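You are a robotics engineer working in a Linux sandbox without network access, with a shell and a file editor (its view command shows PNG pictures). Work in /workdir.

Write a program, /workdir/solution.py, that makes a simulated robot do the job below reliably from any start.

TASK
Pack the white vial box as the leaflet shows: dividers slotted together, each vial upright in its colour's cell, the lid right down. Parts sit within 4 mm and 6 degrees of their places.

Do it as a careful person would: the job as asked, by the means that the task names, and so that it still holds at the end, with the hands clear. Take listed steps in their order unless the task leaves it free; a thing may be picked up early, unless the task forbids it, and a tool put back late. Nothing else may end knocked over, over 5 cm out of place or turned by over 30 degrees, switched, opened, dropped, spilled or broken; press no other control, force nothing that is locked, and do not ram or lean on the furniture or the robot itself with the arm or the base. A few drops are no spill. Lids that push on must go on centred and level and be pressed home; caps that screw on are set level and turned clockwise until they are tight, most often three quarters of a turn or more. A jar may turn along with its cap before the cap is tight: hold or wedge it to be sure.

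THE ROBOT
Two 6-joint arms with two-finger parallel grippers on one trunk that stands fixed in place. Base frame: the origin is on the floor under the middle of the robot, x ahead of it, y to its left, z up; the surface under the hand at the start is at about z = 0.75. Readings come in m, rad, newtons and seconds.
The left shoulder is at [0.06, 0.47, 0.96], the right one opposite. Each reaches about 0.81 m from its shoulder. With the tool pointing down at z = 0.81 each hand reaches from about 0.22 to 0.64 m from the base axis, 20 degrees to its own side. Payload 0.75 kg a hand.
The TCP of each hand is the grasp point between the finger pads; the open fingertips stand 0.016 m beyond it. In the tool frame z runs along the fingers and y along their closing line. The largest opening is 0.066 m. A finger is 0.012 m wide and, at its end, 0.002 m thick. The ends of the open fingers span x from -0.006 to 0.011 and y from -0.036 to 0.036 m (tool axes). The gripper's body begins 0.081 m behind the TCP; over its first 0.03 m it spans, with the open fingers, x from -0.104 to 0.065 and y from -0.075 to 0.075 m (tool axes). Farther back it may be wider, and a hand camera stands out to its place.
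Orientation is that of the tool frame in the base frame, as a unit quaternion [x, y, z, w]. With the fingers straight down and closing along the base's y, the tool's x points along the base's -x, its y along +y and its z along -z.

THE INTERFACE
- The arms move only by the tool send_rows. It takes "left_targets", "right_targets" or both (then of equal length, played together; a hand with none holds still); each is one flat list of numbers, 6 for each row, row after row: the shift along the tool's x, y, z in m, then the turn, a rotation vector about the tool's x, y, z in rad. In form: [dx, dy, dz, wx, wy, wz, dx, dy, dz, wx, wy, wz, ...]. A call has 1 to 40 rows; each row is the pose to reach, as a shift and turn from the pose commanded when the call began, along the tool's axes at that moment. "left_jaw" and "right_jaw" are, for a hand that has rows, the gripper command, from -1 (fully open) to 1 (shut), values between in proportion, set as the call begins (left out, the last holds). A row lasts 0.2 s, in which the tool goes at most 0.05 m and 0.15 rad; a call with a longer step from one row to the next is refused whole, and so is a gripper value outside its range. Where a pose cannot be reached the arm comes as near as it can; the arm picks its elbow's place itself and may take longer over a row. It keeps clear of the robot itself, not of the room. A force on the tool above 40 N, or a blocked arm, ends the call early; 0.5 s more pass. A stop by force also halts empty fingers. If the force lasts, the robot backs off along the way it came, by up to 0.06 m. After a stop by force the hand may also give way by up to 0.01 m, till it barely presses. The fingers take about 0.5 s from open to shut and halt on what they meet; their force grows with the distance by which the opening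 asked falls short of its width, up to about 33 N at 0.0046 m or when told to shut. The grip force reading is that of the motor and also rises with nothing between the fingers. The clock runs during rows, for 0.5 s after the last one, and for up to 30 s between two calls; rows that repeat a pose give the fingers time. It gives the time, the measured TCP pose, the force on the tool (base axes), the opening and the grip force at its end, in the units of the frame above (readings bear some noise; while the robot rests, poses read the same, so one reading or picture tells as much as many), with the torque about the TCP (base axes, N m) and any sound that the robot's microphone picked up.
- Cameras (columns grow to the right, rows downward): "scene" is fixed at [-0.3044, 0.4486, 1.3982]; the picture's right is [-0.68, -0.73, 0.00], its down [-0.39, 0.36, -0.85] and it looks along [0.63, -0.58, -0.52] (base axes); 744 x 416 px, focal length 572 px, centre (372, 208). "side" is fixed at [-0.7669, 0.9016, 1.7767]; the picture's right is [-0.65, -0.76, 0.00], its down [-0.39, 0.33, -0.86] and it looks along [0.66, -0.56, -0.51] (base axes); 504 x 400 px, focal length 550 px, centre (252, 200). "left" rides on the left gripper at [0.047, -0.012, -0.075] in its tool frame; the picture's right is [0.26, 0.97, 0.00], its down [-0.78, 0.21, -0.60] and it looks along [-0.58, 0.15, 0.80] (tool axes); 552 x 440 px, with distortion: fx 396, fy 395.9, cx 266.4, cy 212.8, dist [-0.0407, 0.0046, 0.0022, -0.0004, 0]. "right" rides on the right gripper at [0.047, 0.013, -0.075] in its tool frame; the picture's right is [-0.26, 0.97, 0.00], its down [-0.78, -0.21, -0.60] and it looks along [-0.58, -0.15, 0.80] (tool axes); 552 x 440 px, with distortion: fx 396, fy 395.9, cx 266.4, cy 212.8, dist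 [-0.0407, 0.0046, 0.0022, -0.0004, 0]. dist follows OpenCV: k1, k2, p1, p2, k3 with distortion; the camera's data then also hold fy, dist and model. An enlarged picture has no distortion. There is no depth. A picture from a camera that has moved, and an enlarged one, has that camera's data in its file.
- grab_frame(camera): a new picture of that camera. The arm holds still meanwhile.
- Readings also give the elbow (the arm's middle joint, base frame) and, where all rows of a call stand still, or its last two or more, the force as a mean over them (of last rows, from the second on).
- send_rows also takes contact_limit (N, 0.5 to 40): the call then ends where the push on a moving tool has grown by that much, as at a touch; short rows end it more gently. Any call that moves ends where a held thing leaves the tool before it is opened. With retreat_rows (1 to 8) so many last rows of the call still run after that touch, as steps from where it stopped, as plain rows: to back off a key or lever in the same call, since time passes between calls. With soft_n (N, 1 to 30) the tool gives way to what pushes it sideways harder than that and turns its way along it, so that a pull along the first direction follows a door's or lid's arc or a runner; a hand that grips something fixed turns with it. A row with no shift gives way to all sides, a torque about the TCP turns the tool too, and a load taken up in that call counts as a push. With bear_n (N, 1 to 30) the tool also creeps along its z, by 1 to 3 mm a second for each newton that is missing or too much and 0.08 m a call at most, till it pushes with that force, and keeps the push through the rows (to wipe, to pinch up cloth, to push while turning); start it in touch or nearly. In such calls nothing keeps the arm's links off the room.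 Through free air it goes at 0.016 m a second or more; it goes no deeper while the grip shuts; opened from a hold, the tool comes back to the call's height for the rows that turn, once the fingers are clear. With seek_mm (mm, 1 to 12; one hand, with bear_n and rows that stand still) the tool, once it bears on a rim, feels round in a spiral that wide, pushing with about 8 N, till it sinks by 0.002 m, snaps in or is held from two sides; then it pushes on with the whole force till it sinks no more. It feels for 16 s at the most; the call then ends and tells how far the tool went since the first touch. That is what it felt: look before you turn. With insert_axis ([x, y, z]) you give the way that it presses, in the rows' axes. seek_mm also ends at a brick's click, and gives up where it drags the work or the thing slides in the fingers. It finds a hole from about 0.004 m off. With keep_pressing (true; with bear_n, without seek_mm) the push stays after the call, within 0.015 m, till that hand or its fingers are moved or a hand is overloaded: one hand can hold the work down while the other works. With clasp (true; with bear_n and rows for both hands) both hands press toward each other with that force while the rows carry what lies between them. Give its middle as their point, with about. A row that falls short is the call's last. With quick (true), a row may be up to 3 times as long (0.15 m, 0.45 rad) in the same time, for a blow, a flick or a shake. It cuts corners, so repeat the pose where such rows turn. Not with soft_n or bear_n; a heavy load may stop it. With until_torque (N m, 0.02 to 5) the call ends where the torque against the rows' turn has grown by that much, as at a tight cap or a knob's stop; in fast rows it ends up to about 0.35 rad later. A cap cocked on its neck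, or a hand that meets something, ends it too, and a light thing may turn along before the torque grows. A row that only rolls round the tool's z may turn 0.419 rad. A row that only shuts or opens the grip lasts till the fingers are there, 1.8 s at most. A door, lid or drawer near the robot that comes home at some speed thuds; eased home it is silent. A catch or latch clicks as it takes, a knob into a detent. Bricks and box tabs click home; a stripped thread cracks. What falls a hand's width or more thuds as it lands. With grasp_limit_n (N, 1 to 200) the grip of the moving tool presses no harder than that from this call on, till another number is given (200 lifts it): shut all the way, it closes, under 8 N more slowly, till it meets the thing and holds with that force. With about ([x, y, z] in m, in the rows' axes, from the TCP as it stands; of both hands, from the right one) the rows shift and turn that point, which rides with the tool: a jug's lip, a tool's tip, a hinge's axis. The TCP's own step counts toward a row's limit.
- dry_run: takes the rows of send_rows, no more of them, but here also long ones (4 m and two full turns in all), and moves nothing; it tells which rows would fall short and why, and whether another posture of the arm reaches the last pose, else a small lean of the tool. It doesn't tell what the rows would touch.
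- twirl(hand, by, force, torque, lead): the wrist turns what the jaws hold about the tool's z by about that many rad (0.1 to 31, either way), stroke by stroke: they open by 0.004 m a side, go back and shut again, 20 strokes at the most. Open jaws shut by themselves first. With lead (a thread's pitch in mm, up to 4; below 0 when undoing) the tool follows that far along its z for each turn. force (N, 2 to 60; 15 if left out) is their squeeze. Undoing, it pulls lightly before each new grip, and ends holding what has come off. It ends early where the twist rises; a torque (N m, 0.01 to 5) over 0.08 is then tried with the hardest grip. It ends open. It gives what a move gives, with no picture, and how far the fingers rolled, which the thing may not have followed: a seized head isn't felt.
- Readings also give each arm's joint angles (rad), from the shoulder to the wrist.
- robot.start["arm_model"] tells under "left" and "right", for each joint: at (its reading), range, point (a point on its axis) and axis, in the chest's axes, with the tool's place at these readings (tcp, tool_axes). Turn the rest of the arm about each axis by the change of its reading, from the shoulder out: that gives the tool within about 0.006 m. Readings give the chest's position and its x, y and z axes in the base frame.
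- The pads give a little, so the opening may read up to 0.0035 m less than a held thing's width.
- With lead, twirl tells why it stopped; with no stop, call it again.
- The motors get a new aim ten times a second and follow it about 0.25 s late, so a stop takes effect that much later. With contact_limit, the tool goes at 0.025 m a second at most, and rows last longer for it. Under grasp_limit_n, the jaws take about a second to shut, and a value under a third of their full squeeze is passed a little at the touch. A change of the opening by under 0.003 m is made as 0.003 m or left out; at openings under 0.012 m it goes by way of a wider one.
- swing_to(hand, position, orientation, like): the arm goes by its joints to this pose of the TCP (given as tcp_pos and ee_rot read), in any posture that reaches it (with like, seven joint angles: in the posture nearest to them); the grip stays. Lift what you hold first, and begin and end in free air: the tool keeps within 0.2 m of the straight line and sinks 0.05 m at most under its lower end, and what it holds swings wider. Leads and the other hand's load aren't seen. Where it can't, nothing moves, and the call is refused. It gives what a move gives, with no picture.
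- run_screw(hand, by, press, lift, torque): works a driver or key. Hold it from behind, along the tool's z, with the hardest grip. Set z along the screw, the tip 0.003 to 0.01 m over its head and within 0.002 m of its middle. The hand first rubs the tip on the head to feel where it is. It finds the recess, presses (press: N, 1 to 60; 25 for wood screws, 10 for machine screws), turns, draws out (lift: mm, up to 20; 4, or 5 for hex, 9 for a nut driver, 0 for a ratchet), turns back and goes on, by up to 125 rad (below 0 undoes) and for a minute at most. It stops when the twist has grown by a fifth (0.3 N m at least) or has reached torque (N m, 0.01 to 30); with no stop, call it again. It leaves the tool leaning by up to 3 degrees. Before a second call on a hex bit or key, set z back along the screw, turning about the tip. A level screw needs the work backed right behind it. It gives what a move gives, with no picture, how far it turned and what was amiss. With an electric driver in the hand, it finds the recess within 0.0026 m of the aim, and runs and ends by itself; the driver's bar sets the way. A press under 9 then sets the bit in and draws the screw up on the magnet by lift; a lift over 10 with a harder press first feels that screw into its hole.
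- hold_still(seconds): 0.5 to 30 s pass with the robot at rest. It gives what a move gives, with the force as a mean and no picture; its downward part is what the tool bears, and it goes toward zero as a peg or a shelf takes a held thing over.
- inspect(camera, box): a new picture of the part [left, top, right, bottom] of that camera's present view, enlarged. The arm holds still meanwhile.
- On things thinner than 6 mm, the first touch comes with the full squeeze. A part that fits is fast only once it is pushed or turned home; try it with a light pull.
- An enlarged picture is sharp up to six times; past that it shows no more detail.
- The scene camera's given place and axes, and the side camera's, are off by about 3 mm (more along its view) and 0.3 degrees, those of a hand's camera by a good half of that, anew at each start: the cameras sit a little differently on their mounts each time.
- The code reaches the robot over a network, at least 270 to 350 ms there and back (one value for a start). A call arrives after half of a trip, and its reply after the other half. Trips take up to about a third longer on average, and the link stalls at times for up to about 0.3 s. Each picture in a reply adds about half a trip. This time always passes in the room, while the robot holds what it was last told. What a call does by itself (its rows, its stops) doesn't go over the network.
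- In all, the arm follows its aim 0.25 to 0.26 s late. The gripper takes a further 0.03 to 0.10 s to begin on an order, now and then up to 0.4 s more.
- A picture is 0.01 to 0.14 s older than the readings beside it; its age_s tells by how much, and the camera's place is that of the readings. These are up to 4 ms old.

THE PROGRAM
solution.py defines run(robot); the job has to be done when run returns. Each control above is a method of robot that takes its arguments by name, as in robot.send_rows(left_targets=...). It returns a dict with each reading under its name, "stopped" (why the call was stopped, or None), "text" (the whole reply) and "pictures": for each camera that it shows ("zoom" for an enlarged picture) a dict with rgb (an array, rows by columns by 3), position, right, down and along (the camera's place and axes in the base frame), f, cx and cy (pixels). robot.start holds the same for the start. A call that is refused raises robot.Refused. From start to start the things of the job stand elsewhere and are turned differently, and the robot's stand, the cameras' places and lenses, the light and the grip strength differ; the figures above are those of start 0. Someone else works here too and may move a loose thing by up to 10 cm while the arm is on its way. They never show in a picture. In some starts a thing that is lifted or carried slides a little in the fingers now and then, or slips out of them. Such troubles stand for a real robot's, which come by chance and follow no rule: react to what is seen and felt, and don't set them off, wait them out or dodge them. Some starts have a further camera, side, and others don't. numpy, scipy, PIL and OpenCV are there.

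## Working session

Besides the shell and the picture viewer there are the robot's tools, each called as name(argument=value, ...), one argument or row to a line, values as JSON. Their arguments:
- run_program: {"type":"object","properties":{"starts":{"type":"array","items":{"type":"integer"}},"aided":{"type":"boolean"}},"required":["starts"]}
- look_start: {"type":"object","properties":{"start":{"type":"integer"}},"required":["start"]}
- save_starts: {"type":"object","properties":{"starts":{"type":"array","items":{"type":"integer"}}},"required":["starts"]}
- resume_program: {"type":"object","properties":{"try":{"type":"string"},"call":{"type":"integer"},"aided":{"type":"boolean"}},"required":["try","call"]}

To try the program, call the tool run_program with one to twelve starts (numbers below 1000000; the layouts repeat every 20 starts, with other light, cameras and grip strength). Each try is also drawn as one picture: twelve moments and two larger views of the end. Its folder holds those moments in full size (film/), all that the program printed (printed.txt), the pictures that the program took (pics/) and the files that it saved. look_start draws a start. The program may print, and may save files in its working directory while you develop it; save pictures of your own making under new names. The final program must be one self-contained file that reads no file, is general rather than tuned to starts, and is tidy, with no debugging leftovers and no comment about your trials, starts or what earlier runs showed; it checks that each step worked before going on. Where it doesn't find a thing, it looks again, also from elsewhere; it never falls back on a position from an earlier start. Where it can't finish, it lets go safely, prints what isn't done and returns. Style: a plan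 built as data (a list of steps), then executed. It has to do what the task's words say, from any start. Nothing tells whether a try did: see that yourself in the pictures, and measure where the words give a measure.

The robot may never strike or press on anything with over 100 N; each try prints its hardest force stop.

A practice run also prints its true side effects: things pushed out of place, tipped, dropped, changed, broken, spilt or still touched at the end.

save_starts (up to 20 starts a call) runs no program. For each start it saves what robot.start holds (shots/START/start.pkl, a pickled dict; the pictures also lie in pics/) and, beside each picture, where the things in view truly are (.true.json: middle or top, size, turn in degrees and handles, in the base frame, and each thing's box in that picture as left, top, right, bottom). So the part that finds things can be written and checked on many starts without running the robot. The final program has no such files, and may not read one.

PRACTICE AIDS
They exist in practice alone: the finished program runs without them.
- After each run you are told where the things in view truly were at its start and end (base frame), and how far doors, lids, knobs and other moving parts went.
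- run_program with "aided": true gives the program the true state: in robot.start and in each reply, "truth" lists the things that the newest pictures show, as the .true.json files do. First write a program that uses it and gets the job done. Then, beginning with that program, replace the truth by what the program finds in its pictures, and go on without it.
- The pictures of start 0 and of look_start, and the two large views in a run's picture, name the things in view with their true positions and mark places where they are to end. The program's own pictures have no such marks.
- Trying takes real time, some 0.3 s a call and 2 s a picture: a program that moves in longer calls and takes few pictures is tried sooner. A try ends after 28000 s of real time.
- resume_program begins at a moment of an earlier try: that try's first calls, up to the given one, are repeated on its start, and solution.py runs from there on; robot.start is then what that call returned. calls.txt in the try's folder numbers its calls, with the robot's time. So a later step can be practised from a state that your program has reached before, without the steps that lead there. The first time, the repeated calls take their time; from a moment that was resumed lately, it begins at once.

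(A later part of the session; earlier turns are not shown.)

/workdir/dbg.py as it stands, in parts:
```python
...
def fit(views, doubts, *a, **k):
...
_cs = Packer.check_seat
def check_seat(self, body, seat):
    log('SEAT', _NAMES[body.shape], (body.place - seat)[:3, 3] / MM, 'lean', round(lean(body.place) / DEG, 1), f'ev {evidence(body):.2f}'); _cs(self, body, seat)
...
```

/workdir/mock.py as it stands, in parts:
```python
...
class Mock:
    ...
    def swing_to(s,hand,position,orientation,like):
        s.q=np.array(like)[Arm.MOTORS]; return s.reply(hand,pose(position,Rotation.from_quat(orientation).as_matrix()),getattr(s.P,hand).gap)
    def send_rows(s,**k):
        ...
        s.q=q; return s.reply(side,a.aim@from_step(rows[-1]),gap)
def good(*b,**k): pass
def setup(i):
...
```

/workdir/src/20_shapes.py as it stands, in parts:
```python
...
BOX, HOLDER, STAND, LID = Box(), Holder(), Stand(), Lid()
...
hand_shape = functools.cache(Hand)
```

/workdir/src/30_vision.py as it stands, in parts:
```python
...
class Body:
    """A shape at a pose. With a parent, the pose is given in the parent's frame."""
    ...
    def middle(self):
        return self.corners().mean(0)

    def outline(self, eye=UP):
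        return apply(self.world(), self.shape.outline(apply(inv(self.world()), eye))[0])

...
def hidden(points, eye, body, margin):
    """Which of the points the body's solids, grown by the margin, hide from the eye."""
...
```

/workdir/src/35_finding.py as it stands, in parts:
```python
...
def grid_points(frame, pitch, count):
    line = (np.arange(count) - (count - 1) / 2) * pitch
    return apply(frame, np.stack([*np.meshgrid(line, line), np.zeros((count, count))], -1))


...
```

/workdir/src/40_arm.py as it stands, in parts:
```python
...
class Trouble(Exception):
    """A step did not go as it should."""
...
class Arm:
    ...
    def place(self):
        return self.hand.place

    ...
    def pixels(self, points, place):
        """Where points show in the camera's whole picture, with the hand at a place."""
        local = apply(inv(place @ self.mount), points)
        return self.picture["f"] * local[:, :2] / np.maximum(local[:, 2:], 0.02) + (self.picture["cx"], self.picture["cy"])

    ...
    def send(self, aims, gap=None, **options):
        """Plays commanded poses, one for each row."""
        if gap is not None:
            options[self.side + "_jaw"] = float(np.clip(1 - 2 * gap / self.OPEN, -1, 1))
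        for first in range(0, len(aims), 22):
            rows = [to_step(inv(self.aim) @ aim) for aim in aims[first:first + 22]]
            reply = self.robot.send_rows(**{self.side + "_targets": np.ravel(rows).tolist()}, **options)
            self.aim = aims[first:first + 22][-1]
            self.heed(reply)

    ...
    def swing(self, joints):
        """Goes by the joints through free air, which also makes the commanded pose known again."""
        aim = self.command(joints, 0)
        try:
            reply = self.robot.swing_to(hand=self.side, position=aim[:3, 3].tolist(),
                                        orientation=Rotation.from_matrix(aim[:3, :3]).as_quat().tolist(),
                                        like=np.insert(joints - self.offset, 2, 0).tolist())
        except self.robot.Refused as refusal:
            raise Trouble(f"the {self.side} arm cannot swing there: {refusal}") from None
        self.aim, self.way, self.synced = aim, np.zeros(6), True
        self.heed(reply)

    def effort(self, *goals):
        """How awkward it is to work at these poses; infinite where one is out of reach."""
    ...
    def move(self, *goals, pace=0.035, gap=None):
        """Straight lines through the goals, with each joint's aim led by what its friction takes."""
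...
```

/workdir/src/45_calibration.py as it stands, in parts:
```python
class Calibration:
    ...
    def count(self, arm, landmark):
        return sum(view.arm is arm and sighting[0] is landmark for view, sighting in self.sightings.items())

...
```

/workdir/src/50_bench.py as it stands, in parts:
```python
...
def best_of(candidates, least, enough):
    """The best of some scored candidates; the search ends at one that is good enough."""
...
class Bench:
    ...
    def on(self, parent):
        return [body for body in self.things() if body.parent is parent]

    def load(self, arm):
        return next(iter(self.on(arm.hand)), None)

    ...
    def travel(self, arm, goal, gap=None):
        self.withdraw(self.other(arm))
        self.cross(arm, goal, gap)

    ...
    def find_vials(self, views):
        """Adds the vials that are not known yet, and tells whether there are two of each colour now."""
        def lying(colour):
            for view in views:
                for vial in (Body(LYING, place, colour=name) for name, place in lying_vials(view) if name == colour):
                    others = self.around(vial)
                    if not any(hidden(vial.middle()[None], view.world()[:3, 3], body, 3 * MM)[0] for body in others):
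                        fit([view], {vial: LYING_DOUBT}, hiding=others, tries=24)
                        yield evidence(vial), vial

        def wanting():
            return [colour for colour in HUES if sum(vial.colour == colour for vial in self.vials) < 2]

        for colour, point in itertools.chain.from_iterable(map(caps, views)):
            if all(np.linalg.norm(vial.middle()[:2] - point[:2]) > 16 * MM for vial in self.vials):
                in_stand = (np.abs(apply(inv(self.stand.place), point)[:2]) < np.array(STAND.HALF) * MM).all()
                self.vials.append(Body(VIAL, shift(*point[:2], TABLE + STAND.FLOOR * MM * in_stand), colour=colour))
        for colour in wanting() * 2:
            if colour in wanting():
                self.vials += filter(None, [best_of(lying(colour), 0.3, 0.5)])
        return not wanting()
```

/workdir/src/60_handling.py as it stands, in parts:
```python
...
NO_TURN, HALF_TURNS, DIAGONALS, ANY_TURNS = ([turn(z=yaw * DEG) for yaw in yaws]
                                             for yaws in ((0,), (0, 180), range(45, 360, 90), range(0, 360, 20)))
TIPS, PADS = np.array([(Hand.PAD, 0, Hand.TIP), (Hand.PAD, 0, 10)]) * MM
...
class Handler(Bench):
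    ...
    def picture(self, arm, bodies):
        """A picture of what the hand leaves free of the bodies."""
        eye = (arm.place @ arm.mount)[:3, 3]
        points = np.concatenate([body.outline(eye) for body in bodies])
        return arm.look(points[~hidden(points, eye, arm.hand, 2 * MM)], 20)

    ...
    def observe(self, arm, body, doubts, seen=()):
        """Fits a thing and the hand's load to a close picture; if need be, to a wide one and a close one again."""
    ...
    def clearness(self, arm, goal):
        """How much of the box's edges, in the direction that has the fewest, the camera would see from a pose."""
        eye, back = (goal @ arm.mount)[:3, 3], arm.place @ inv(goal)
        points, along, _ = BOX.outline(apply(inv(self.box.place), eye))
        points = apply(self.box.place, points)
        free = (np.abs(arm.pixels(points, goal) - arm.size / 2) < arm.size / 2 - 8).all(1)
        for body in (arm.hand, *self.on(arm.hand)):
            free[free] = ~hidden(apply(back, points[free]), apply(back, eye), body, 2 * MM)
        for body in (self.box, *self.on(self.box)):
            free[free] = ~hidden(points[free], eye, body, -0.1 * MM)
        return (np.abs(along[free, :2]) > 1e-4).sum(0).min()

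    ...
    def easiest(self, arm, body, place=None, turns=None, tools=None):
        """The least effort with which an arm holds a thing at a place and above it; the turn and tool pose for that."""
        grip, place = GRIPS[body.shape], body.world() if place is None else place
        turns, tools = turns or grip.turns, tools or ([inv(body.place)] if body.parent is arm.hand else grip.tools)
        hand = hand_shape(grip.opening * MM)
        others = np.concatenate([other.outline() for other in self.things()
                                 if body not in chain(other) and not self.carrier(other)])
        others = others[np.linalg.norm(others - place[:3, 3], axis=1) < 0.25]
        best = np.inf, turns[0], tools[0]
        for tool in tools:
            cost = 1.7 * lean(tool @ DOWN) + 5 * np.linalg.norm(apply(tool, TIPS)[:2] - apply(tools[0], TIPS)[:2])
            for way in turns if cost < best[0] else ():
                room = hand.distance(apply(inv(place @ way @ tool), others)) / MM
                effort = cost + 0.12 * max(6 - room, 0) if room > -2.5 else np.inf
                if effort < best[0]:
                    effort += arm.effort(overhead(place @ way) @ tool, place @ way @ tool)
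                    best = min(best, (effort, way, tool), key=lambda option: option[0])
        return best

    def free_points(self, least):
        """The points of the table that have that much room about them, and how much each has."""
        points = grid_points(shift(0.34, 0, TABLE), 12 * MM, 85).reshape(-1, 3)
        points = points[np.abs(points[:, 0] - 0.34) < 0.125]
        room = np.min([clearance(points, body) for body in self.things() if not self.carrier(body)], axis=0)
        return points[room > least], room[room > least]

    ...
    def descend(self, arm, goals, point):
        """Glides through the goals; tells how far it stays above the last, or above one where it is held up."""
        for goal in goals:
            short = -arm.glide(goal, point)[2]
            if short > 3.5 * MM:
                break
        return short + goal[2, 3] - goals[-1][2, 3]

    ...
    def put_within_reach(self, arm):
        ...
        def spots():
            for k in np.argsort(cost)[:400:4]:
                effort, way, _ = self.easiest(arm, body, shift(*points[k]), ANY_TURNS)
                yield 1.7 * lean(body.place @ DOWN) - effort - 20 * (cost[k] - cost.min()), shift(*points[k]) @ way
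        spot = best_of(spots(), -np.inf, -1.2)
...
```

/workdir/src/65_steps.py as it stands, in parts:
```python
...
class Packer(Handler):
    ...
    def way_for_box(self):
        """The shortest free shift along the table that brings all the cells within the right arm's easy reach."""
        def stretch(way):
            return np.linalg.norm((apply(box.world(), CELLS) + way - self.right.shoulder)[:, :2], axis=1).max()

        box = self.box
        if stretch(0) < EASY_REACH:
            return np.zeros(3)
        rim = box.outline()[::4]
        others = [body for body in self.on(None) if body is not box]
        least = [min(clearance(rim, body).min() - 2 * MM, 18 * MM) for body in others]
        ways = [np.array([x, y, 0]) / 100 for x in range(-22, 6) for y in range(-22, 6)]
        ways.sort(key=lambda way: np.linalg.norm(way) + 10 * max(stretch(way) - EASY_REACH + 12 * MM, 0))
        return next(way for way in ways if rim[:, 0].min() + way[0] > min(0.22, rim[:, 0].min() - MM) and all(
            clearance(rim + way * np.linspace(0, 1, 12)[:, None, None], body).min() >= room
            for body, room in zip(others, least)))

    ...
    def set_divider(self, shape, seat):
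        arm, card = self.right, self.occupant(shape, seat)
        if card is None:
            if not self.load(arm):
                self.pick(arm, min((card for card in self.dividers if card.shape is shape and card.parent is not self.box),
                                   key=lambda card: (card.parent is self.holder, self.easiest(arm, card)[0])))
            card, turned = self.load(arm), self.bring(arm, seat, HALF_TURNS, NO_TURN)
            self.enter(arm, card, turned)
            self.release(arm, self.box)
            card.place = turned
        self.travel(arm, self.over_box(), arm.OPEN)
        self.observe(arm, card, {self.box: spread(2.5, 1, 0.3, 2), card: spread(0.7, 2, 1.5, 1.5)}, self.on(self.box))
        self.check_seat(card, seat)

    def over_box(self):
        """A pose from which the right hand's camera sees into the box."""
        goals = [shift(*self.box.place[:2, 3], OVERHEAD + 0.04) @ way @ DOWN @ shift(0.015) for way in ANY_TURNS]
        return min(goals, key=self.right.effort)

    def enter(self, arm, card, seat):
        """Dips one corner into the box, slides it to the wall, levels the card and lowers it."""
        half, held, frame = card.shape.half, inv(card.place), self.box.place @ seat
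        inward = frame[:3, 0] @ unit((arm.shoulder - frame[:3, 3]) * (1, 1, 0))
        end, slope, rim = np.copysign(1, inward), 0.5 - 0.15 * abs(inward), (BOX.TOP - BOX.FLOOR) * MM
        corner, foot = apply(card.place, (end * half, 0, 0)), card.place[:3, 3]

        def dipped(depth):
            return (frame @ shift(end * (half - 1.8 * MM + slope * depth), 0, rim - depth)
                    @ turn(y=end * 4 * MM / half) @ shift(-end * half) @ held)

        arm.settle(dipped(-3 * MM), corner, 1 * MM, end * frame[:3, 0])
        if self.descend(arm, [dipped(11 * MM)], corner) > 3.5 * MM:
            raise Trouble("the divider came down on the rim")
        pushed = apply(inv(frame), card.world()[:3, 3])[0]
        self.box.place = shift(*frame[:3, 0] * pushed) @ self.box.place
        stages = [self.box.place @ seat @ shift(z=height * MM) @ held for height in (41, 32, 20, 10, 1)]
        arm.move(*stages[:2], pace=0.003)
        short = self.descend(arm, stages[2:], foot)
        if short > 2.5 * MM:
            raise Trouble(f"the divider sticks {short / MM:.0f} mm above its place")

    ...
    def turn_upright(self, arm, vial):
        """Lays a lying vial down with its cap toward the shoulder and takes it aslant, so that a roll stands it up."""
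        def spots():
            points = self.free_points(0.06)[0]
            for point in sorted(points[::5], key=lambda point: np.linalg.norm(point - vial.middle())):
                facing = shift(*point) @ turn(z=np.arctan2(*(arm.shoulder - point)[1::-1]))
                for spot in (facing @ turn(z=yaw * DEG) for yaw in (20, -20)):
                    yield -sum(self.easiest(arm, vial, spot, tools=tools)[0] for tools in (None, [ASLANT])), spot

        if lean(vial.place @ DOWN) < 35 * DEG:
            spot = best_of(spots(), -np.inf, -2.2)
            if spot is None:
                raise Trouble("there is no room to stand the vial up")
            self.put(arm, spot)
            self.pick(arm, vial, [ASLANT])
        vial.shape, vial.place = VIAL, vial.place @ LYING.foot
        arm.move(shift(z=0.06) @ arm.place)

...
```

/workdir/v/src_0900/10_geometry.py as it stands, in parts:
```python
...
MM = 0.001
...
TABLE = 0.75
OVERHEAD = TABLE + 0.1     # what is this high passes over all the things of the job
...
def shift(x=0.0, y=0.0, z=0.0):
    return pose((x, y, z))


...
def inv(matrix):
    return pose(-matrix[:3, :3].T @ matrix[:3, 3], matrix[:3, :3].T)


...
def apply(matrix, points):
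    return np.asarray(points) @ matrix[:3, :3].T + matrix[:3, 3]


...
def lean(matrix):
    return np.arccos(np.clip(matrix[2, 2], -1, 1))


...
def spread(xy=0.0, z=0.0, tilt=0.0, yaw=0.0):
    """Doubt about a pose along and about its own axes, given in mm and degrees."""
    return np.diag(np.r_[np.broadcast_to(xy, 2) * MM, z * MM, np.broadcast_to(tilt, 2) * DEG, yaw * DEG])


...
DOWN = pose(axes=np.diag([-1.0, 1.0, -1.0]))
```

View /workdir/v/a.png

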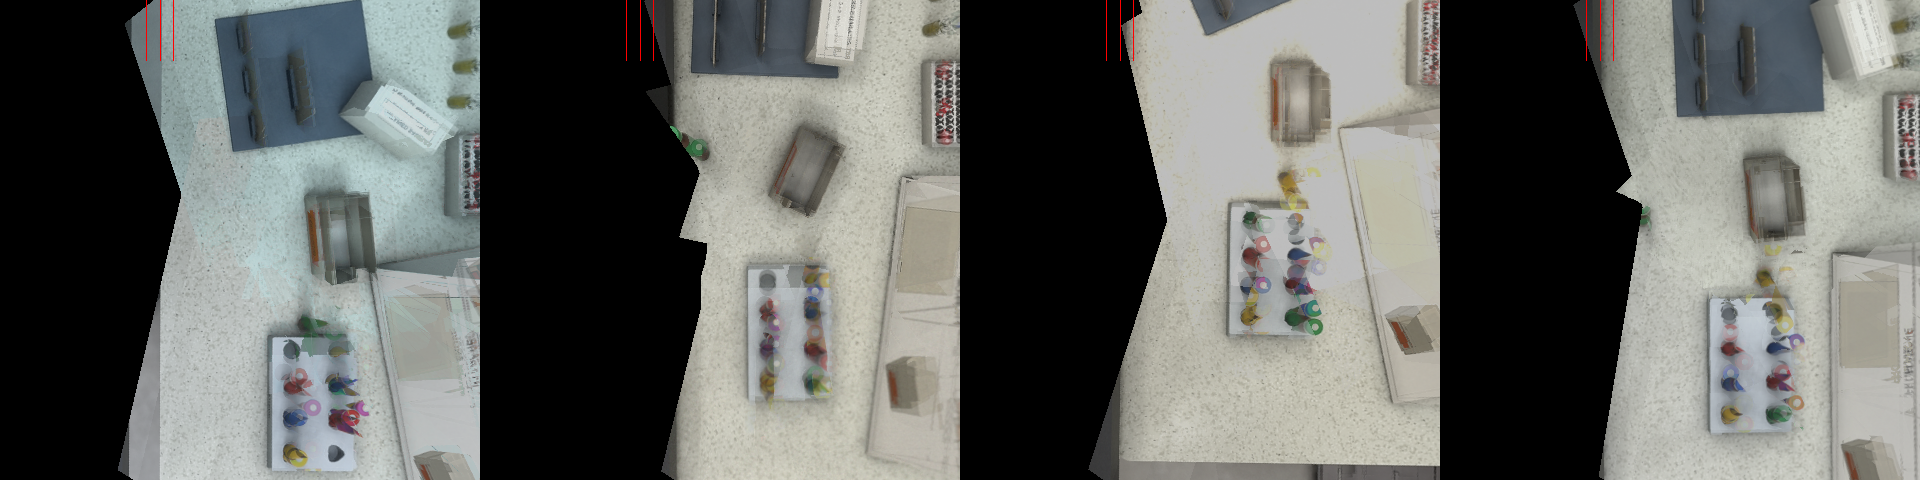

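```bash
cd /workdir && sed -n 270,320p runs/031_start8/log.txt | cut -c1-150; grep -h " box  " runs/031_start*/log.txt | awk '{for(i=1;i<=NF;i++){if($i=="ev")e=$(i+1); if($i=="weak")w=$(i+1)}; print e,w}' | sort -k2 -n | head -20 | tr '\n' ';'
```

```text
[359   661]   glide z 72.1 miss [-0.3 -0.8 -0.9] rot [-0.2  0.1  0. ] F [1.1 0.3 1.8]
[360   662]   glide z 60.3 miss [ 1.2  0.3 -0.1] rot [-0.2  0.1  0.1] F [0.2 0.8 2. ]
[361   664]   glide z 46.7 miss [-0.  -1.1  0.6] rot [-0.2  0.1  0.3] F [0.2 1.6 2.6]
[362   666]   glide z 33.5 miss [ 0.9 -0.3 -0.3] rot [-0.2  0.2  0.3] F [-0.6  0.   1.5]
[363   667]   glide z 17.3 miss [ 0.3 -1.2  0.9] rot [-0.2  0.2  0.3] F [-0.2  0.8  2.4]
[364   669]   glide z 6.1 miss [ 0.4  0.5 -0.9] rot [-0.2  0.2  0.5] F [0.3 0.9 2.3]
[365   670]   grip r 31.5 -> 31.8 0.0
[366   672]   move r [ 410. -168.  859.] lean 0 miss [ 0.1 -0.7 -0.7] [ 0.   0.1 -0.1] gap 31.8
[367   673]   move r [ 410. -167.  866.] lean 1 miss [-0.3 -0.4 -0.2] [-0. -0. -0.] gap 31.8
[368   675]   move r [ 434. -223.  890.] lean 0 miss [-2.9 -0.1 -0.5] [ 0.  -0.1  0.1] gap 65.8
[370   676]   o23 r box  [-0.4 -0.   0.4  0.  -0.  -0. ] ev 0.59 weak 0.07 n [201   4   2]
[370   676]   o23 r long  [ 0.1  0.   0.  -0.1  0.1  0. ] ev 0.62 weak 0.00 n [40  0  7]
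[370   676]   o23 r short  [ 0.  -0.  -0.   0.   0.   0.2] ev 0.54 weak 0.14 n [36  1  1]
[370   676]   o23 r short  [ 0.   0.1  0.   0.1  0.  -0. ] ev 0.61 weak 0.23 n [36  1  0]
[370   676]   o23 r short  [ 0.  -0.1 -0.  -0.1  0.   0. ] ev 0.51 weak 0.19 n [36  1  0]
[372   679]   o24 r box  [-0.4 -0.   0.2  0.1 -0.1 -0. ] ev 0.61 weak 0.13 n [180   3   1]
[372   679]   o24 r long  [-0.   0.   0.  -0.1 -0.   0. ] ev 0.52 weak 0.00 n [35  0  5]
[372   679]   o24 r short  [ 0.  -0.  -0.   0.   0.   0.2] ev 0.49 weak 0.07 n [29  1  0]
[372   679]   o24 r short  [0.  0.1 0.  0.1 0.  0. ] ev 0.55 weak 0.15 n [34  1  0]
[372   679]   o24 r short  [ 0. -0. -0. -0.  0.  0.] ev 0.44 weak 0.09 n [32  1  0]
[374   681]   o25 r box  [-0.  -0.   0.2 -0.  -0.   0. ] ev 0.58 weak 0.07 n [201   4   2]
[374   681]   o25 r long  [ 0.  -0.   0.  -0.   0.1  0. ] ev 0.61 weak 0.00 n [40  0  7]
[374   681]   o25 r short  [ 0.  -0.   0.   0.1  0.   0.1] ev 0.53 weak 0.11 n [36  1  1]
[374   681]   o25 r short  [ 0.   0.1  0.   0.1  0.  -0. ] ev 0.60 weak 0.23 n [36  1  0]
[374   681]   o25 r short  [ 0.  -0.1 -0.  -0.1  0.  -0. ] ev 0.53 weak 0.19 n [36  1  0]
[374   681] PRINT red vial 2: the box is not where it was
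[375   683]   grip l 39.0 -> 39.0 0.0
[375   683] SEARCH find_box
[384   699]      box None [ 426.9 -211.1  750.1] -90 0.58
[384   699]      stand None [394.7  41.1 750. ] 90 0.67
[384   699]      holder None [ 362.5 -442.6  750.2] -113 0.7
[384   699]      lid None [ 455.2 -478.8  756. ] 58 0.28
[384   699]      long None [ 426.6 -211.3  753.3] 90 0.61
[384   699]      short None [ 427.1 -184.2  753.1] -1 0.53
[384   699]      short None [ 426.7 -237.6  753.3] 0 0.6
[384   699]      short None [ 426.9 -211.5  753.2] -1 0.53
[384   699]      vial yellow [420.7 -94.7 750. ] 0 0.0
[384   699]      vial green [365.7 -33.7 754. ] 0 0.0
[384   699]      vial red [ 440.6 -170.7  753.2] 135 0.62
[384   699]      vial blue [429.7  17.3 754. ] 0 0.0
[384   699]      vial red [ 413.6 -170.5  753.2] 135 0.63
[384   699]      vial blue [365.2  67.6 754. ] 0 0.0
[384   699]      vial yellow [362.1 116.6 754. ] 0 0.0
[384   699]      vial green [427.1 117.6 754. ] 0 0.0
[385   704]   move r [ 415. -201.  890.] lean 0 miss [0.5 0.8 0.8] [-0.2  0.   0.1] gap 65.8
[387   706]   o26 r box  [-0.1 -0.5  0.6 -0.  -0.1 -0.2] ev 0.67 weak 0.50 n [238  82  12]
[387   706]   o26 r long  [ 0.  -0.   0.  -0.1  0.1 -0. ] ev 0.64 weak 0.00 n [37  0  8]
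[387   706]   o26 r short  [-0.1  0.1 -0.  -0.2 -0.1 -0. ] ev 0.45 weak 0.23 n [18  1  0]
[387   706]   o26 r short  [-0.   0.2 -0.2 -0.3 -0.1  0. ] ev 0.60 weak 0.10 n [34  1  0]
[387   706]   o26 r short  [-0.1  0.  -0.  -0.4 -0.1  0.2] ev 0.60 weak 0.11 n [33  1  0]
[389   708] PRINT red vial 2: the red vial is not where it was
0.58 0.07;0.59 0.07;0.61 0.13;0.74 0.16;0.63 0.24;0.65 0.29;0.58 0.35;0.73 0.40;0.65 0.41;0.66 0.44;0.55 0.49;0.55 0.49;0.54 0.50;0.61 0.50;0.67 0.50;0.54 0.51;0.55 0.51;0.56 0.51;0.62 0.51;0.64 0.51;
```

```bash
cd /workdir && cp -r src v/src_1000 && python3 - <<'E'
import re
def sub(f,a,b):
    s=open('src/'+f).read(); assert s.count(a)==1,(f,a,s.count(a)); open('src/'+f,'w').write(s.replace(a,b))
sub('40_arm.py','''            reply = self.robot.send_rows(**{self.side + "_targets": np.ravel(rows).tolist()}, **options)
''','''            reply = self.ask(self.robot.send_rows, **{self.side + "_targets": np.ravel(rows).tolist()}, **options)
''')
sub('40_arm.py','''        try:
            reply = self.robot.swing_to(hand=self.side, position=aim[:3, 3].tolist(),
                                        orientation=Rotation.from_matrix(aim[:3, :3]).as_quat().tolist(),
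                                        like=np.insert(joints - self.offset, 2, 0).tolist())
        except self.robot.Refused as refusal:
            raise Trouble(f"the {self.side} arm cannot swing there: {refusal}") from None
''','''        reply = self.ask(self.robot.swing_to, hand=self.side, position=aim[:3, 3].tolist(),
                         orientation=Rotation.from_matrix(aim[:3, :3]).as_quat().tolist(),
                         like=np.insert(joints - self.offset, 2, 0).tolist())
''')
sub('40_arm.py','''    # moves

''','''    # moves

    def ask(self, control, **arguments):
        try:
            return control(**arguments)
        except self.robot.Refused as refusal:
            raise Trouble(f"the {self.side} arm refuses a move: {refusal}") from None

''')
sub('60_handling.py','''        eye, back = (goal @ arm.mount)[:3, 3], arm.place @ inv(goal)
        points, along, _ = BOX.outline(apply(inv(self.box.place), eye))
        points = apply(self.box.place, points)
        free = (np.abs(arm.pixels(points, goal) - arm.size / 2) < arm.size / 2 - 8).all(1)
        for body in (arm.hand, *self.on(arm.hand)):
            free[free] = ~hidden(apply(back, points[free]), apply(back, eye), body, 2 * MM)
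        for body in (self.box, *self.on(self.box)):
            free[free] = ~hidden(points[free], eye, body, -0.1 * MM)
''','''        eye, hand = (goal @ arm.mount)[:3, 3], Body(arm.hand.shape if self.load(arm) else hand_shape(arm.OPEN), goal)
        points, along, _ = BOX.outline(apply(inv(self.box.place), eye))
        points = apply(self.box.place, points)
        free = (np.abs(arm.pixels(points, goal) - arm.size / 2) < arm.size / 2 - 8).all(1)
        for body in (hand, *(Body(load.shape, load.place, hand) for load in self.on(arm.hand)), *self.on(self.box)):
            free[free] = ~hidden(points[free], eye, body, 1.5 * MM)
        free[free] = ~hidden(points[free], eye, self.box, -0.1 * MM)
''')
sub('60_handling.py','''        points = grid_points(shift(0.34, 0, TABLE), 12 * MM, 85).reshape(-1, 3)
        points = points[np.abs(points[:, 0] - 0.34) < 0.125]
''','''        points, (near, far) = grid_points(shift(0.34, 0, TABLE), 12 * MM, 85).reshape(-1, 3), self.work_area()
        points = points[(points[:, 0] > near + least / 2) & (points[:, 0] < far - least / 2)]
''')
sub('60_handling.py','''    def free_points(self, least):
''','''    def work_area(self):
        """The least and greatest x between the trunk or the bench's front edge and the clutter at its back."""
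        return max(0.205, self.stand.home[1][0, 3] - 0.195), self.stand.home[1][0, 3] + 0.1

    def free_points(self, least):
'''.replace('self.stand.home[1]','self.stand.place'))
sub('65_steps.py','''        return next(way for way in ways if rim[:, 0].min() + way[0] > min(0.22, rim[:, 0].min() - MM) and all(
''','''        return next(way for way in ways if way[0] >= min(self.work_area()[0] + 0.01 - rim[:, 0].min(), 0) and all(
''')
sub('65_steps.py','''        self.travel(arm, self.over_box(), arm.OPEN)
        self.observe(''','''        self.travel(arm, self.over(card), arm.OPEN)
        self.observe(''')
sub('65_steps.py','''        self.travel(arm, self.over_box(), arm.OPEN)
        self.sight_box''','''        self.travel(arm, self.over(vial), arm.OPEN)
        self.sight_box''')
sub('65_steps.py','''    def over_box(self):
        """A pose from which the right hand's camera sees into the box."""
        goals = [shift(*self.box.place[:2, 3], OVERHEAD + 0.04) @ way @ DOWN @ shift(0.015) for way in ANY_TURNS]
        return min(goals, key=self.right.effort)

''','')
sub('65_steps.py','''    def check_seat(self''','''    def over(self, body):
        """A pose from which the right hand's camera sees the box and a thing in it."""
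        goals = [shift(*body.middle()[:2], OVERHEAD + 0.04) @ way @ DOWN @ shift(0.01) for way in ANY_TURNS]
        return min(goals, key=lambda goal: self.right.effort(goal) + 15 / (self.clearness(self.right, goal) + 5))

    def check_seat(self''')
sub('65_steps.py','''        stages = [self.box.place @ seat @ shift(z=height * MM) @ held for height in (41, 32, 20, 10, 1)]
        arm.move(*stages[:2], pace=0.003)
        short = self.descend(arm, stages[2:], foot)
''','''        arm.move(self.box.place @ seat @ shift(z=42 * MM) @ held, pace=0.003)
        fit([self.picture(arm, [self.box])], {self.box: spread(2, 0.3, 0.1, 2)}, self.on(self.box), [card])
        stages = [self.box.place @ seat @ shift(z=height * MM) @ held for height in (33, 27, 19, 10, 1)]
        arm.move(stages[0], pace=0.003)
        short = self.descend(arm, stages[1:], foot)
''')
E
python3 build.py dbg.py && (timeout 550 python3 mock.py 11 0 8 > v/m1.txt 2>&1 &  timeout 550 python3 mock.py 19 17 12 > v/m2.txt 2>&1; wait); cat v/m1.txt v/m2.txt
```

```text
Traceback (most recent call last):
  File "/workdir/mock.py", line 52, in <module>
    try: action(P,*args)
         ~~~~~~^^^^^^^^^
  File "/workdir/src/65_steps.py", line 76, in set_divider
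    self.enter(arm, card, turned)
    ~~~~~~~~~~^^^^^^^^^^^^^^^^^^^
  File "/workdir/src/65_steps.py", line 100, in enter
    fit([self.picture(arm, [self.box])], {self.box: spread(2, 0.3, 0.1, 2)}, self.on(self.box), [card])
    ~~~^^^^^^^^^^^^^^^^^^^^^^^^^^^^^^^^^^^^^^^^^^^^^^^^^^^^^^^^^^^^^^^^^^^^^^^^^^^^^^^^^^^^^^^^^^^^^^^^
  File "/workdir/src/30_vision.py", line 198, in fit
    probes = [Probes(view, body, dict.fromkeys([view.hand, *seen, *hiding]), free, doubt, margin)
                                                ^^^^^^^^^
AttributeError: 'NoneType' object has no attribute 'hand'
Traceback (most recent call last):
  File "/workdir/mock.py", line 52, in <module>
    try: action(P,*args)
         ~~~~~~^^^^^^^^^
  File "/workdir/src/65_steps.py", line 76, in set_divider
    self.enter(arm, card, turned)
    ~~~~~~~~~~^^^^^^^^^^^^^^^^^^^
  File "/workdir/src/65_steps.py", line 100, in enter
    fit([self.picture(arm, [self.box])], {self.box: spread(2, 0.3, 0.1, 2)}, self.on(self.box), [card])
    ~~~^^^^^^^^^^^^^^^^^^^^^^^^^^^^^^^^^^^^^^^^^^^^^^^^^^^^^^^^^^^^^^^^^^^^^^^^^^^^^^^^^^^^^^^^^^^^^^^^
  File "/workdir/src/30_vision.py", line 198, in fit
    probes = [Probes(view, body, dict.fromkeys([view.hand, *seen, *hiding]), free, doubt, margin)
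                                                ^^^^^^^^^
AttributeError: 'NoneType' object has no attribute 'hand'
```

```bash
cd /workdir && sed -i "s/^def good(\*b,\*\*k): pass/def good(*b,**k): pass\nG['fit']=good/" mock.py && (timeout 550 python3 mock.py 11 0 8 > v/m1.txt 2>&1 &  timeout 550 python3 mock.py 19 17 12 > v/m2.txt 2>&1; wait); cat v/m1.txt v/m2.txt
```

```text
11 23s 637 box [-180.  -41.] r24 r0 r0 r0 r0 l0>r12>r0 l0>r12>r0 l0>r12>r0 l0>r12>r0 l0>r12>r0 l0>r12>r0 l0>r12>r0 l0>r12>r0 r24  {} 
0 14s 447 box [-6. -6.]  r0 r0 r0 r0 l0>r0 l0>r0 l0>r0 r24>r0 r0 l0>r0 l0>r0 l0>r0 r0  {} 
8 14s 424 box [-8. -3.]  r0 r0 r0 r0 r12>r0 l12>r0 r0 l0>r0 r0 l0>r0 r24>r0 l0>r0 r0  {} 
19 16s 487 box [-8. -4.]  r0 r0 r0 r0 l0>r0 l0>r0 l0>r0 r24>r0 r0>r45>r0 l0>r0 l0>r0 l0>r0 r0  {} 
17 15s 480 box [-58. -53.] r0 r0 r0 r0 r0 l0>r0 l0>r0 l0>r0 l0>r0 r24>r0 l0>r0 l0>r0 l0>r0 r0  {} 
12 15s 463 box [-59. -42.] r0 r0 r0 r0 r0 l0>r0 l0>r0 l0>r0 l12>r0 r0 l0>r0 l0>r0 l0>r0 r0  {} 
```

```bash
cd /workdir && cat > ed.py <<'E'
def sub(f,a,b):
    s=open('/workdir/src/'+f).read(); assert s.count(a)==1,(f,a,s.count(a)); open('/workdir/src/'+f,'w').write(s.replace(a,b))
E
python3 - <<'E'
from ed import sub
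sub('60_handling.py','''            cost = 1.7 * lean(tool @ DOWN) + 5 * np.linalg.norm(apply(tool, TIPS)[:2] - apply(tools[0], TIPS)[:2])
''','''            aside = np.linalg.norm(apply(tool, TIPS)[:2] - apply(tools[0], TIPS)[:2])
            cost = 1.8 * np.sqrt(lean(inv(tools[0]) @ tool)) + 5 * aside
''')
sub('60_handling.py','''yield 1.7 * lean(body.place @ DOWN) - effort - 20''','''yield -effort - 20''')
sub('65_steps.py','best_of(spots(), -np.inf, -2.2)','best_of(spots(), -np.inf, -0.9)')
E
(timeout 570 python3 mock.py 0 1 2 3 4 5 6 7 8 9 > v/m1.txt 2>&1 &  timeout 570 python3 mock.py 19 10 11 12 13 14 15 16 17 18 > v/m2.txt 2>&1; wait); cat v/m1.txt v/m2.txt; python3 build.py dbg.py
```

```text
0 14s 449 box [-6. -6.]  r0 r0 r0 r0 l0>r0 l0>r0 l0>r0 l0>r0 r0 l0>r0 l0>r0 l0>r0 r0  {} 
1 14s 449 box [-7. -5.]  r0 r0 r0 r0 l0>r0 l0>r0 l0>r0 l0>r0 r0 l0>r0 l0>r0 l0>r0 r0  {} 
2 14s 428 box [-7. -5.]  r0 r0 r0 r0 l0>r0 l0>r0 r0 l0>r0 r0 l0>r0 l0>r0 l0>r0 r0  {} 
3 14s 460 box [-50. -32.] r0 r0 r0 r0 r0 l0>r0 l0>r0 r0 l0>r0 r12>r0 l0>r0 l0>r0 l0>r0 r0  {} 
4 15s 480 box [-41. -19.] r0 r0 r0 r0 r0 l0>r0 l0>r0 r12>r0 l0>r0 l0>r0 l0>r0 l0>r0 l0>r0 r0  {} 
5 16s 424 box [-8. -3.]  r0 r0 r0 r0 r12>r0 l0>r0 r0 l0>r0 r0 l0>r0 l0>r0 r24>r0 r24  {} 
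6 16s 480 box [-17. -15.] r0 r0 r0 r0 r0 l0>r0 l0>r0 l0>r0 l0>r0 l0>r0 r12>r0 l0>r0 l0>r0 r24  {} 
7 15s 480 box [-18. -34.] r0 r0 r0 r0 r0 l0>r0 l0>r0 l0>r0 l0>r0 r12>r0 l0>r0 l0>r0 l0>r0 r0  {} 
8 14s 424 box [-8. -3.]  r0 r0 r0 r0 r12>r0 l0>r0 r0 l0>r0 r0 l0>r0 l0>r0 r24>r0 r0  {} 
9 14s 461 box [-31.  -8.] r0 r0 r0 r0 r0 l0>r0 l0>r0 l0>r0 l0>r0 r0 l0>r0 l0>r0 l0>r0 r0  {} 
19 15s 489 box [-8. -4.]  r0 r0 r0 r0 l0>r0 l0>r0 l0>r0 l0>r0 r0>r45>r0 l0>r0 l0>r0 l0>r0 r0  {} 
10 14s 482 box [-91. -49.] r0 r0 r0 r0 r0 l0>r0 l0>r0 l0>r0 l0>r0 l0>r0 l0>r0 l0>r0 l0>r0 r0  {} 
11 15s 485 box [-180.  -41.] r24 r0 r0 r0 r0 l0>r0 l0>r0 l0>r0 l0>r0 l0>r0 l0>r0 l0>r0 l0>r0 r24  {} 
12 14s 463 box [-59. -42.] r0 r0 r0 r0 r0 l0>r0 l0>r0 l0>r0 l0>r0 r0 l0>r0 l0>r0 l0>r0 r0  {} 
13 14s 461 box [-38. -24.] r0 r0 r0 r0 r0 l0>r0 l0>r0 l0>r0 l0>r0 r0 l0>r0 l0>r0 l0>r0 r0  {} 
14 14s 449 box [-9. -3.]  r0 r0 r0 r0 l0>r0 l0>r0 l0>r0 l0>r0 r0 l0>r0 l0>r0 l0>r0 r0  {} 
15 16s 466 box [-5. -6.]  r0 r0 r0 r0 l0>r0 l0>r0 l0>r0 r12>r0 r12>r0 l0>r0 l0>r0 l0>r0 r0  {} 
16 15s 460 box [-67. -35.] r0 r0 r0 r0 r0 l0>r0 l0>r0 l0>r0 l0>r0 r0 l0>r0 l0>r0 l0>r0 r0  {} 
17 16s 482 box [-58. -53.] r0 r0 r0 r0 r0 l0>r0 l0>r0 l0>r0 l0>r0 l0>r0 l0>r0 l0>r0 l0>r0 r0  {} 
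18 15s 447 box [-9. -2.]  r0 r0 r0 r0 l0>r0 l0>r0 l0>r0 r12>r0 r0 l0>r0 l0>r0 l0>r0 r0  {} 
```

run_program(
  starts=[0,19,11,17],
)

```text
start 0: the program ran to its end; ended at 1504 s after 817 calls; force stops 0; side effects: none; picture: runs/032_start0/film.png
truly, at the start (base frame, m): white vial box middle [0.365, -0.104, 0.778], turned -65.0 degrees; long card divider middle [0.303, -0.325, 0.78], turned -87.0 degrees; short card divider middle [0.236, -0.282, 0.78], turned -87.0 degrees; short card divider middle [0.239, -0.348, 0.78], turned -87.0 degrees; short card divider middle [0.242, -0.414, 0.78], turned -87.0 degrees; white box lid middle [0.405, -0.317, 0.78], turned -83.0 degrees; red sealed vial middle [0.372, 0.165, 0.793], turned -90.0 degrees; red sealed vial middle [0.308, 0.115, 0.793], turned -90.0 degrees; yellow sealed vial middle [0.308, 0.215, 0.793], turned -90.0 degrees; yellow sealed vial middle [0.372, 0.065, 0.793], turned -90.0 degrees; green sealed vial middle [0.216, -0.127, 0.789], turned -88.0 degrees; green sealed vial middle [0.372, 0.215, 0.793], turned -90.0 degrees; blue sealed vial middle [0.372, 0.115, 0.793], turned -90.0 degrees; blue sealed vial middle [0.308, 0.165, 0.793], turned -90.0 degrees; vial stand middle [0.34, 0.14, 0.761], turned -90.0 degrees; headspace cap middle [0.555, -0.31, 0.821], turned -90.0 degrees
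truly, at the end (base frame, m): white vial box middle [0.355, -0.112, 0.778], turned -65.0 degrees; long card divider middle [0.356, -0.112, 0.778], turned -65.0 degrees; short card divider middle [0.344, -0.087, 0.778], turned -155.0 degrees; short card divider middle [0.367, -0.136, 0.778], turned -155.0 degrees; short card divider middle [0.356, -0.112, 0.778], turned 25.0 degrees; white box lid middle [0.356, -0.111, 0.809], turned -65.0 degrees; red sealed vial middle [0.326, -0.08, 0.792], turned -130.0 degrees; red sealed vial middle [0.351, -0.07, 0.792], turned -170.0 degrees; yellow sealed vial middle [0.362, -0.092, 0.792], turned -128.0 degrees; yellow sealed vial middle [0.339, -0.105, 0.792], turned -150.0 degrees; green sealed vial middle [0.373, -0.118, 0.792], turned -108.0 degrees; green sealed vial middle [0.348, -0.129, 0.792], turned -40.0 degrees; blue sealed vial middle [0.385, -0.142, 0.792], turned -121.0 degrees; blue sealed vial middle [0.361, -0.154, 0.792], turned -125.0 degrees; divider holder middle [0.314, -0.344, 0.759], turned -87.0 degrees; vial stand middle [0.339, 0.141, 0.761], turned -90.0 degrees
lid: the lid is not where it was
lid: the lid is not where it was
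lid: the lid does not show in the pictures
lid: the lid is not where it was
lid: the lid is not where it was
lid: the right hand cannot get at the lid
lid: the right hand cannot get at the lid
lid: the right hand cannot get at the lid
Not done: lid, hands clear

start 19: the program ran to its end; ended at 1176 s after 670 calls; force stops 0; side effects: none; picture: runs/032_start19/film.png
truly, at the start (base frame, m): white vial box middle [0.375, -0.097, 0.778], turned -80.0 degrees; long card divider middle [0.308, -0.313, 0.78], turned -95.0 degrees; short card divider middle [0.247, -0.261, 0.78], turned -95.0 degrees; short card divider middle [0.241, -0.327, 0.78], turned -95.0 degrees; short card divider middle [0.235, -0.392, 0.78], turned -95.0 degrees; white box lid middle [0.426, -0.298, 0.78], turned 97.0 degrees; red sealed vial middle [0.372, 0.165, 0.793], turned -90.0 degrees; red sealed vial middle [0.308, 0.115, 0.793], turned -90.0 degrees; yellow sealed vial middle [0.308, 0.215, 0.793], turned -90.0 degrees; yellow sealed vial middle [0.372, 0.065, 0.793], turned -90.0 degrees; green sealed vial middle [0.301, -0.094, 0.761], turned 98.0 degrees; green sealed vial middle [0.345, 0.252, 0.789], turned -84.0 degrees; blue sealed vial middle [0.372, 0.115, 0.793], turned -90.0 degrees; blue sealed vial middle [0.308, 0.165, 0.793], turned -90.0 degrees; vial stand middle [0.34, 0.14, 0.761], turned -90.0 degrees; headspace cap middle [0.555, -0.31, 0.821], turned -90.0 degrees
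truly, at the end (base frame, m): white vial box middle [0.367, -0.102, 0.778], turned -82.0 degrees; long card divider middle [0.367, -0.102, 0.778], turned -82.0 degrees; short card divider middle [0.371, -0.129, 0.778], turned -172.0 degrees; short card divider middle [0.367, -0.102, 0.778], turned 8.0 degrees; short card divider middle [0.363, -0.075, 0.778], turned 8.0 degrees; white box lid middle [0.426, -0.297, 0.779], turned 97.0 degrees; red sealed vial middle [0.349, -0.063, 0.792], turned -110.0 degrees; red sealed vial middle [0.375, -0.06, 0.792], turned -146.0 degrees; yellow sealed vial middle [0.352, -0.09, 0.792], turned -148.0 degrees; yellow sealed vial middle [0.379, -0.086, 0.792], turned -109.0 degrees; green sealed vial middle [0.253, -0.023, 0.761], turned -3.0 degrees; green sealed vial middle [0.345, 0.252, 0.789], turned -84.0 degrees; blue sealed vial middle [0.372, 0.115, 0.793], turned -90.0 degrees; blue sealed vial middle [0.308, 0.165, 0.793], turned -90.0 degrees; divider holder middle [0.316, -0.334, 0.759], turned -95.0 degrees; vial stand middle [0.34, 0.14, 0.761], turned -90.0 degrees
green vial 1: the green vial is not where it was
green vial 1: the fingers came down on the green vial or on something beside it
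green vial 1: the fingers came down on the green vial or on something beside it
green vial 1: the fingers came down on the green vial or on something beside it
green vial 1: the green vial is not where it was
green vial 1: the fingers came down on the green vial or on something beside it
green vial 1: the fingers came down on the green vial or on something beside it
green vial 1: the fingers came down on the green vial or on something beside it
Not done: green vial 1, green vial 2, blue vial 1, blue vial 2, lid, hands clear

start 11: the program ran to its end; ended at 1839 s after 1069 calls; force stops 0; side effects: none; picture: runs/032_start11/film.png
truly, at the start (base frame, m): white vial box middle [0.471, -0.011, 0.778], turned -96.0 degrees; long card divider middle [0.414, -0.227, 0.78], turned -98.0 degrees; short card divider middle [0.357, -0.172, 0.78], turned -98.0 degrees; short card divider middle [0.347, -0.237, 0.78], turned -98.0 degrees; short card divider middle [0.338, -0.302, 0.78], turned -98.0 degrees; white box lid middle [0.547, -0.18, 0.779], turned 35.0 degrees; red sealed vial middle [0.472, 0.265, 0.793], turned -90.0 degrees; red sealed vial middle [0.408, 0.215, 0.793], turned -90.0 degrees; yellow sealed vial middle [0.408, 0.315, 0.793], turned -90.0 degrees; yellow sealed vial middle [0.472, 0.165, 0.793], turned -90.0 degrees; green sealed vial middle [0.436, 0.124, 0.789], turned -113.0 degrees; green sealed vial middle [0.475, 0.44, 0.789], turned 3.0 degrees; blue sealed vial middle [0.472, 0.215, 0.793], turned -90.0 degrees; blue sealed vial middle [0.408, 0.265, 0.793], turned -90.0 degrees; divider holder middle [0.421, -0.248, 0.759], turned -98.0 degrees; vial stand middle [0.44, 0.24, 0.761], turned -90.0 degrees
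truly, at the end (base frame, m): white vial box middle [0.288, -0.051, 0.778], turned -92.0 degrees; long card divider middle [0.288, -0.051, 0.778], turned -92.0 degrees; short card divider middle [0.287, -0.051, 0.778], turned 0.0 degrees; short card divider middle [0.287, -0.077, 0.778], turned -2.0 degrees; short card divider middle [0.289, -0.024, 0.778], turned -2.0 degrees; white box lid middle [0.391, -0.063, 0.775], turned 100.0 degrees; red sealed vial middle [0.274, -0.009, 0.792], turned 164.0 degrees; red sealed vial middle [0.301, -0.011, 0.792], turned -177.0 degrees; yellow sealed vial middle [0.301, -0.037, 0.792], turned -17.0 degrees; yellow sealed vial middle [0.275, -0.038, 0.792], turned -70.0 degrees; green sealed vial middle [0.301, -0.065, 0.792], turned -129.0 degrees; green sealed vial middle [0.273, -0.063, 0.792], turned -73.0 degrees; blue sealed vial middle [0.272, -0.091, 0.792], turned -142.0 degrees; blue sealed vial middle [0.299, -0.09, 0.792], turned -147.0 degrees; divider holder middle [0.415, -0.248, 0.759], turned -98.0 degrees; vial stand middle [0.438, 0.241, 0.761], turned -90.0 degrees
long divider: the divider sticks 27 mm above its place
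long divider: the box is not where it was
short divider 2: the divider sticks 30 mm above its place
lid: the box is not where it was
lid: the box is not where it was
lid: the box is not where it was
lid: the box is not where it was
lid: the box is not where it was
lid: the box is not where it was
lid: the box is not where it was
lid: the box is not where it was
Not done: lid, hands clear

start 17: the program ran to its end; ended at 1582 s after 909 calls; force stops 3, the hardest at 47 N; side effects: none; picture: runs/032_start17/film.png
truly, at the start (base frame, m): white vial box middle [0.418, -0.049, 0.778], turned -86.0 degrees; long card divider middle [0.356, -0.273, 0.78], turned -104.0 degrees; short card divider middle [0.304, -0.213, 0.78], turned -104.0 degrees; short card divider middle [0.288, -0.277, 0.78], turned -104.0 degrees; short card divider middle [0.272, -0.341, 0.78], turned -104.0 degrees; white box lid middle [0.48, -0.353, 0.779], turned 69.0 degrees; red sealed vial middle [0.422, 0.215, 0.793], turned -90.0 degrees; red sealed vial middle [0.358, 0.165, 0.793], turned -90.0 degrees; yellow sealed vial middle [0.358, 0.265, 0.793], turned -90.0 degrees; yellow sealed vial middle [0.422, 0.115, 0.793], turned -90.0 degrees; green sealed vial middle [0.359, 0.055, 0.789], turned 33.0 degrees; green sealed vial middle [0.422, 0.265, 0.793], turned -90.0 degrees; blue sealed vial middle [0.422, 0.165, 0.793], turned -90.0 degrees; blue sealed vial middle [0.358, 0.215, 0.793], turned -90.0 degrees; vial stand middle [0.39, 0.19, 0.761], turned -90.0 degrees; vial box leaflet middle [0.64, 0.208, 0.883], turned -83.0 degrees
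truly, at the end (base frame, m): white vial box middle [0.364, -0.067, 0.778], turned -89.0 degrees; long card divider middle [0.364, -0.067, 0.778], turned -89.0 degrees; short card divider middle [0.364, -0.067, 0.778], turned -179.0 degrees; short card divider middle [0.365, -0.095, 0.778], turned 1.0 degrees; short card divider middle [0.364, -0.04, 0.778], turned 1.0 degrees; white box lid middle [0.364, -0.066, 0.809], turned -89.0 degrees; red sealed vial middle [0.349, -0.027, 0.792], turned -175.0 degrees; red sealed vial middle [0.378, -0.026, 0.792], turned -175.0 degrees; yellow sealed vial middle [0.351, -0.053, 0.792], turned -175.0 degrees; yellow sealed vial middle [0.378, -0.053, 0.792], turned -174.0 degrees; green sealed vial middle [0.351, -0.08, 0.792], turned -11.0 degrees; green sealed vial middle [0.379, -0.081, 0.792], turned -146.0 degrees; blue sealed vial middle [0.353, -0.108, 0.792], turned -43.0 degrees; blue sealed vial middle [0.38, -0.108, 0.792], turned -134.0 degrees; divider holder middle [0.36, -0.295, 0.759], turned -104.0 degrees; vial stand middle [0.389, 0.191, 0.761], turned -90.0 degrees
lid: the lid is not where it was
lid: the lid is not where it was
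lid: the lid is not where it was
lid: the right arm was stopped: stopped in row 5 (right hand): the force on the tool passed its limit at 47 N (the readings are from after the stop); the commanded pose is now the measured one
lid: the right arm was stopped: stopped in row 8 (right hand): the force on the tool passed its limit at 45 N (the readings are from after the stop); the commanded pose is now the measured one
lid: the right arm was stopped: stopped in row 7 (right hand): the force on the tool passed its limit at 40 N (the readings are from after the stop); the commanded pose is now the measured one
lid: the right hand does not come to rest at its place
lid: the right hand does not come to rest at its place
Not done: lid, hands clear
```

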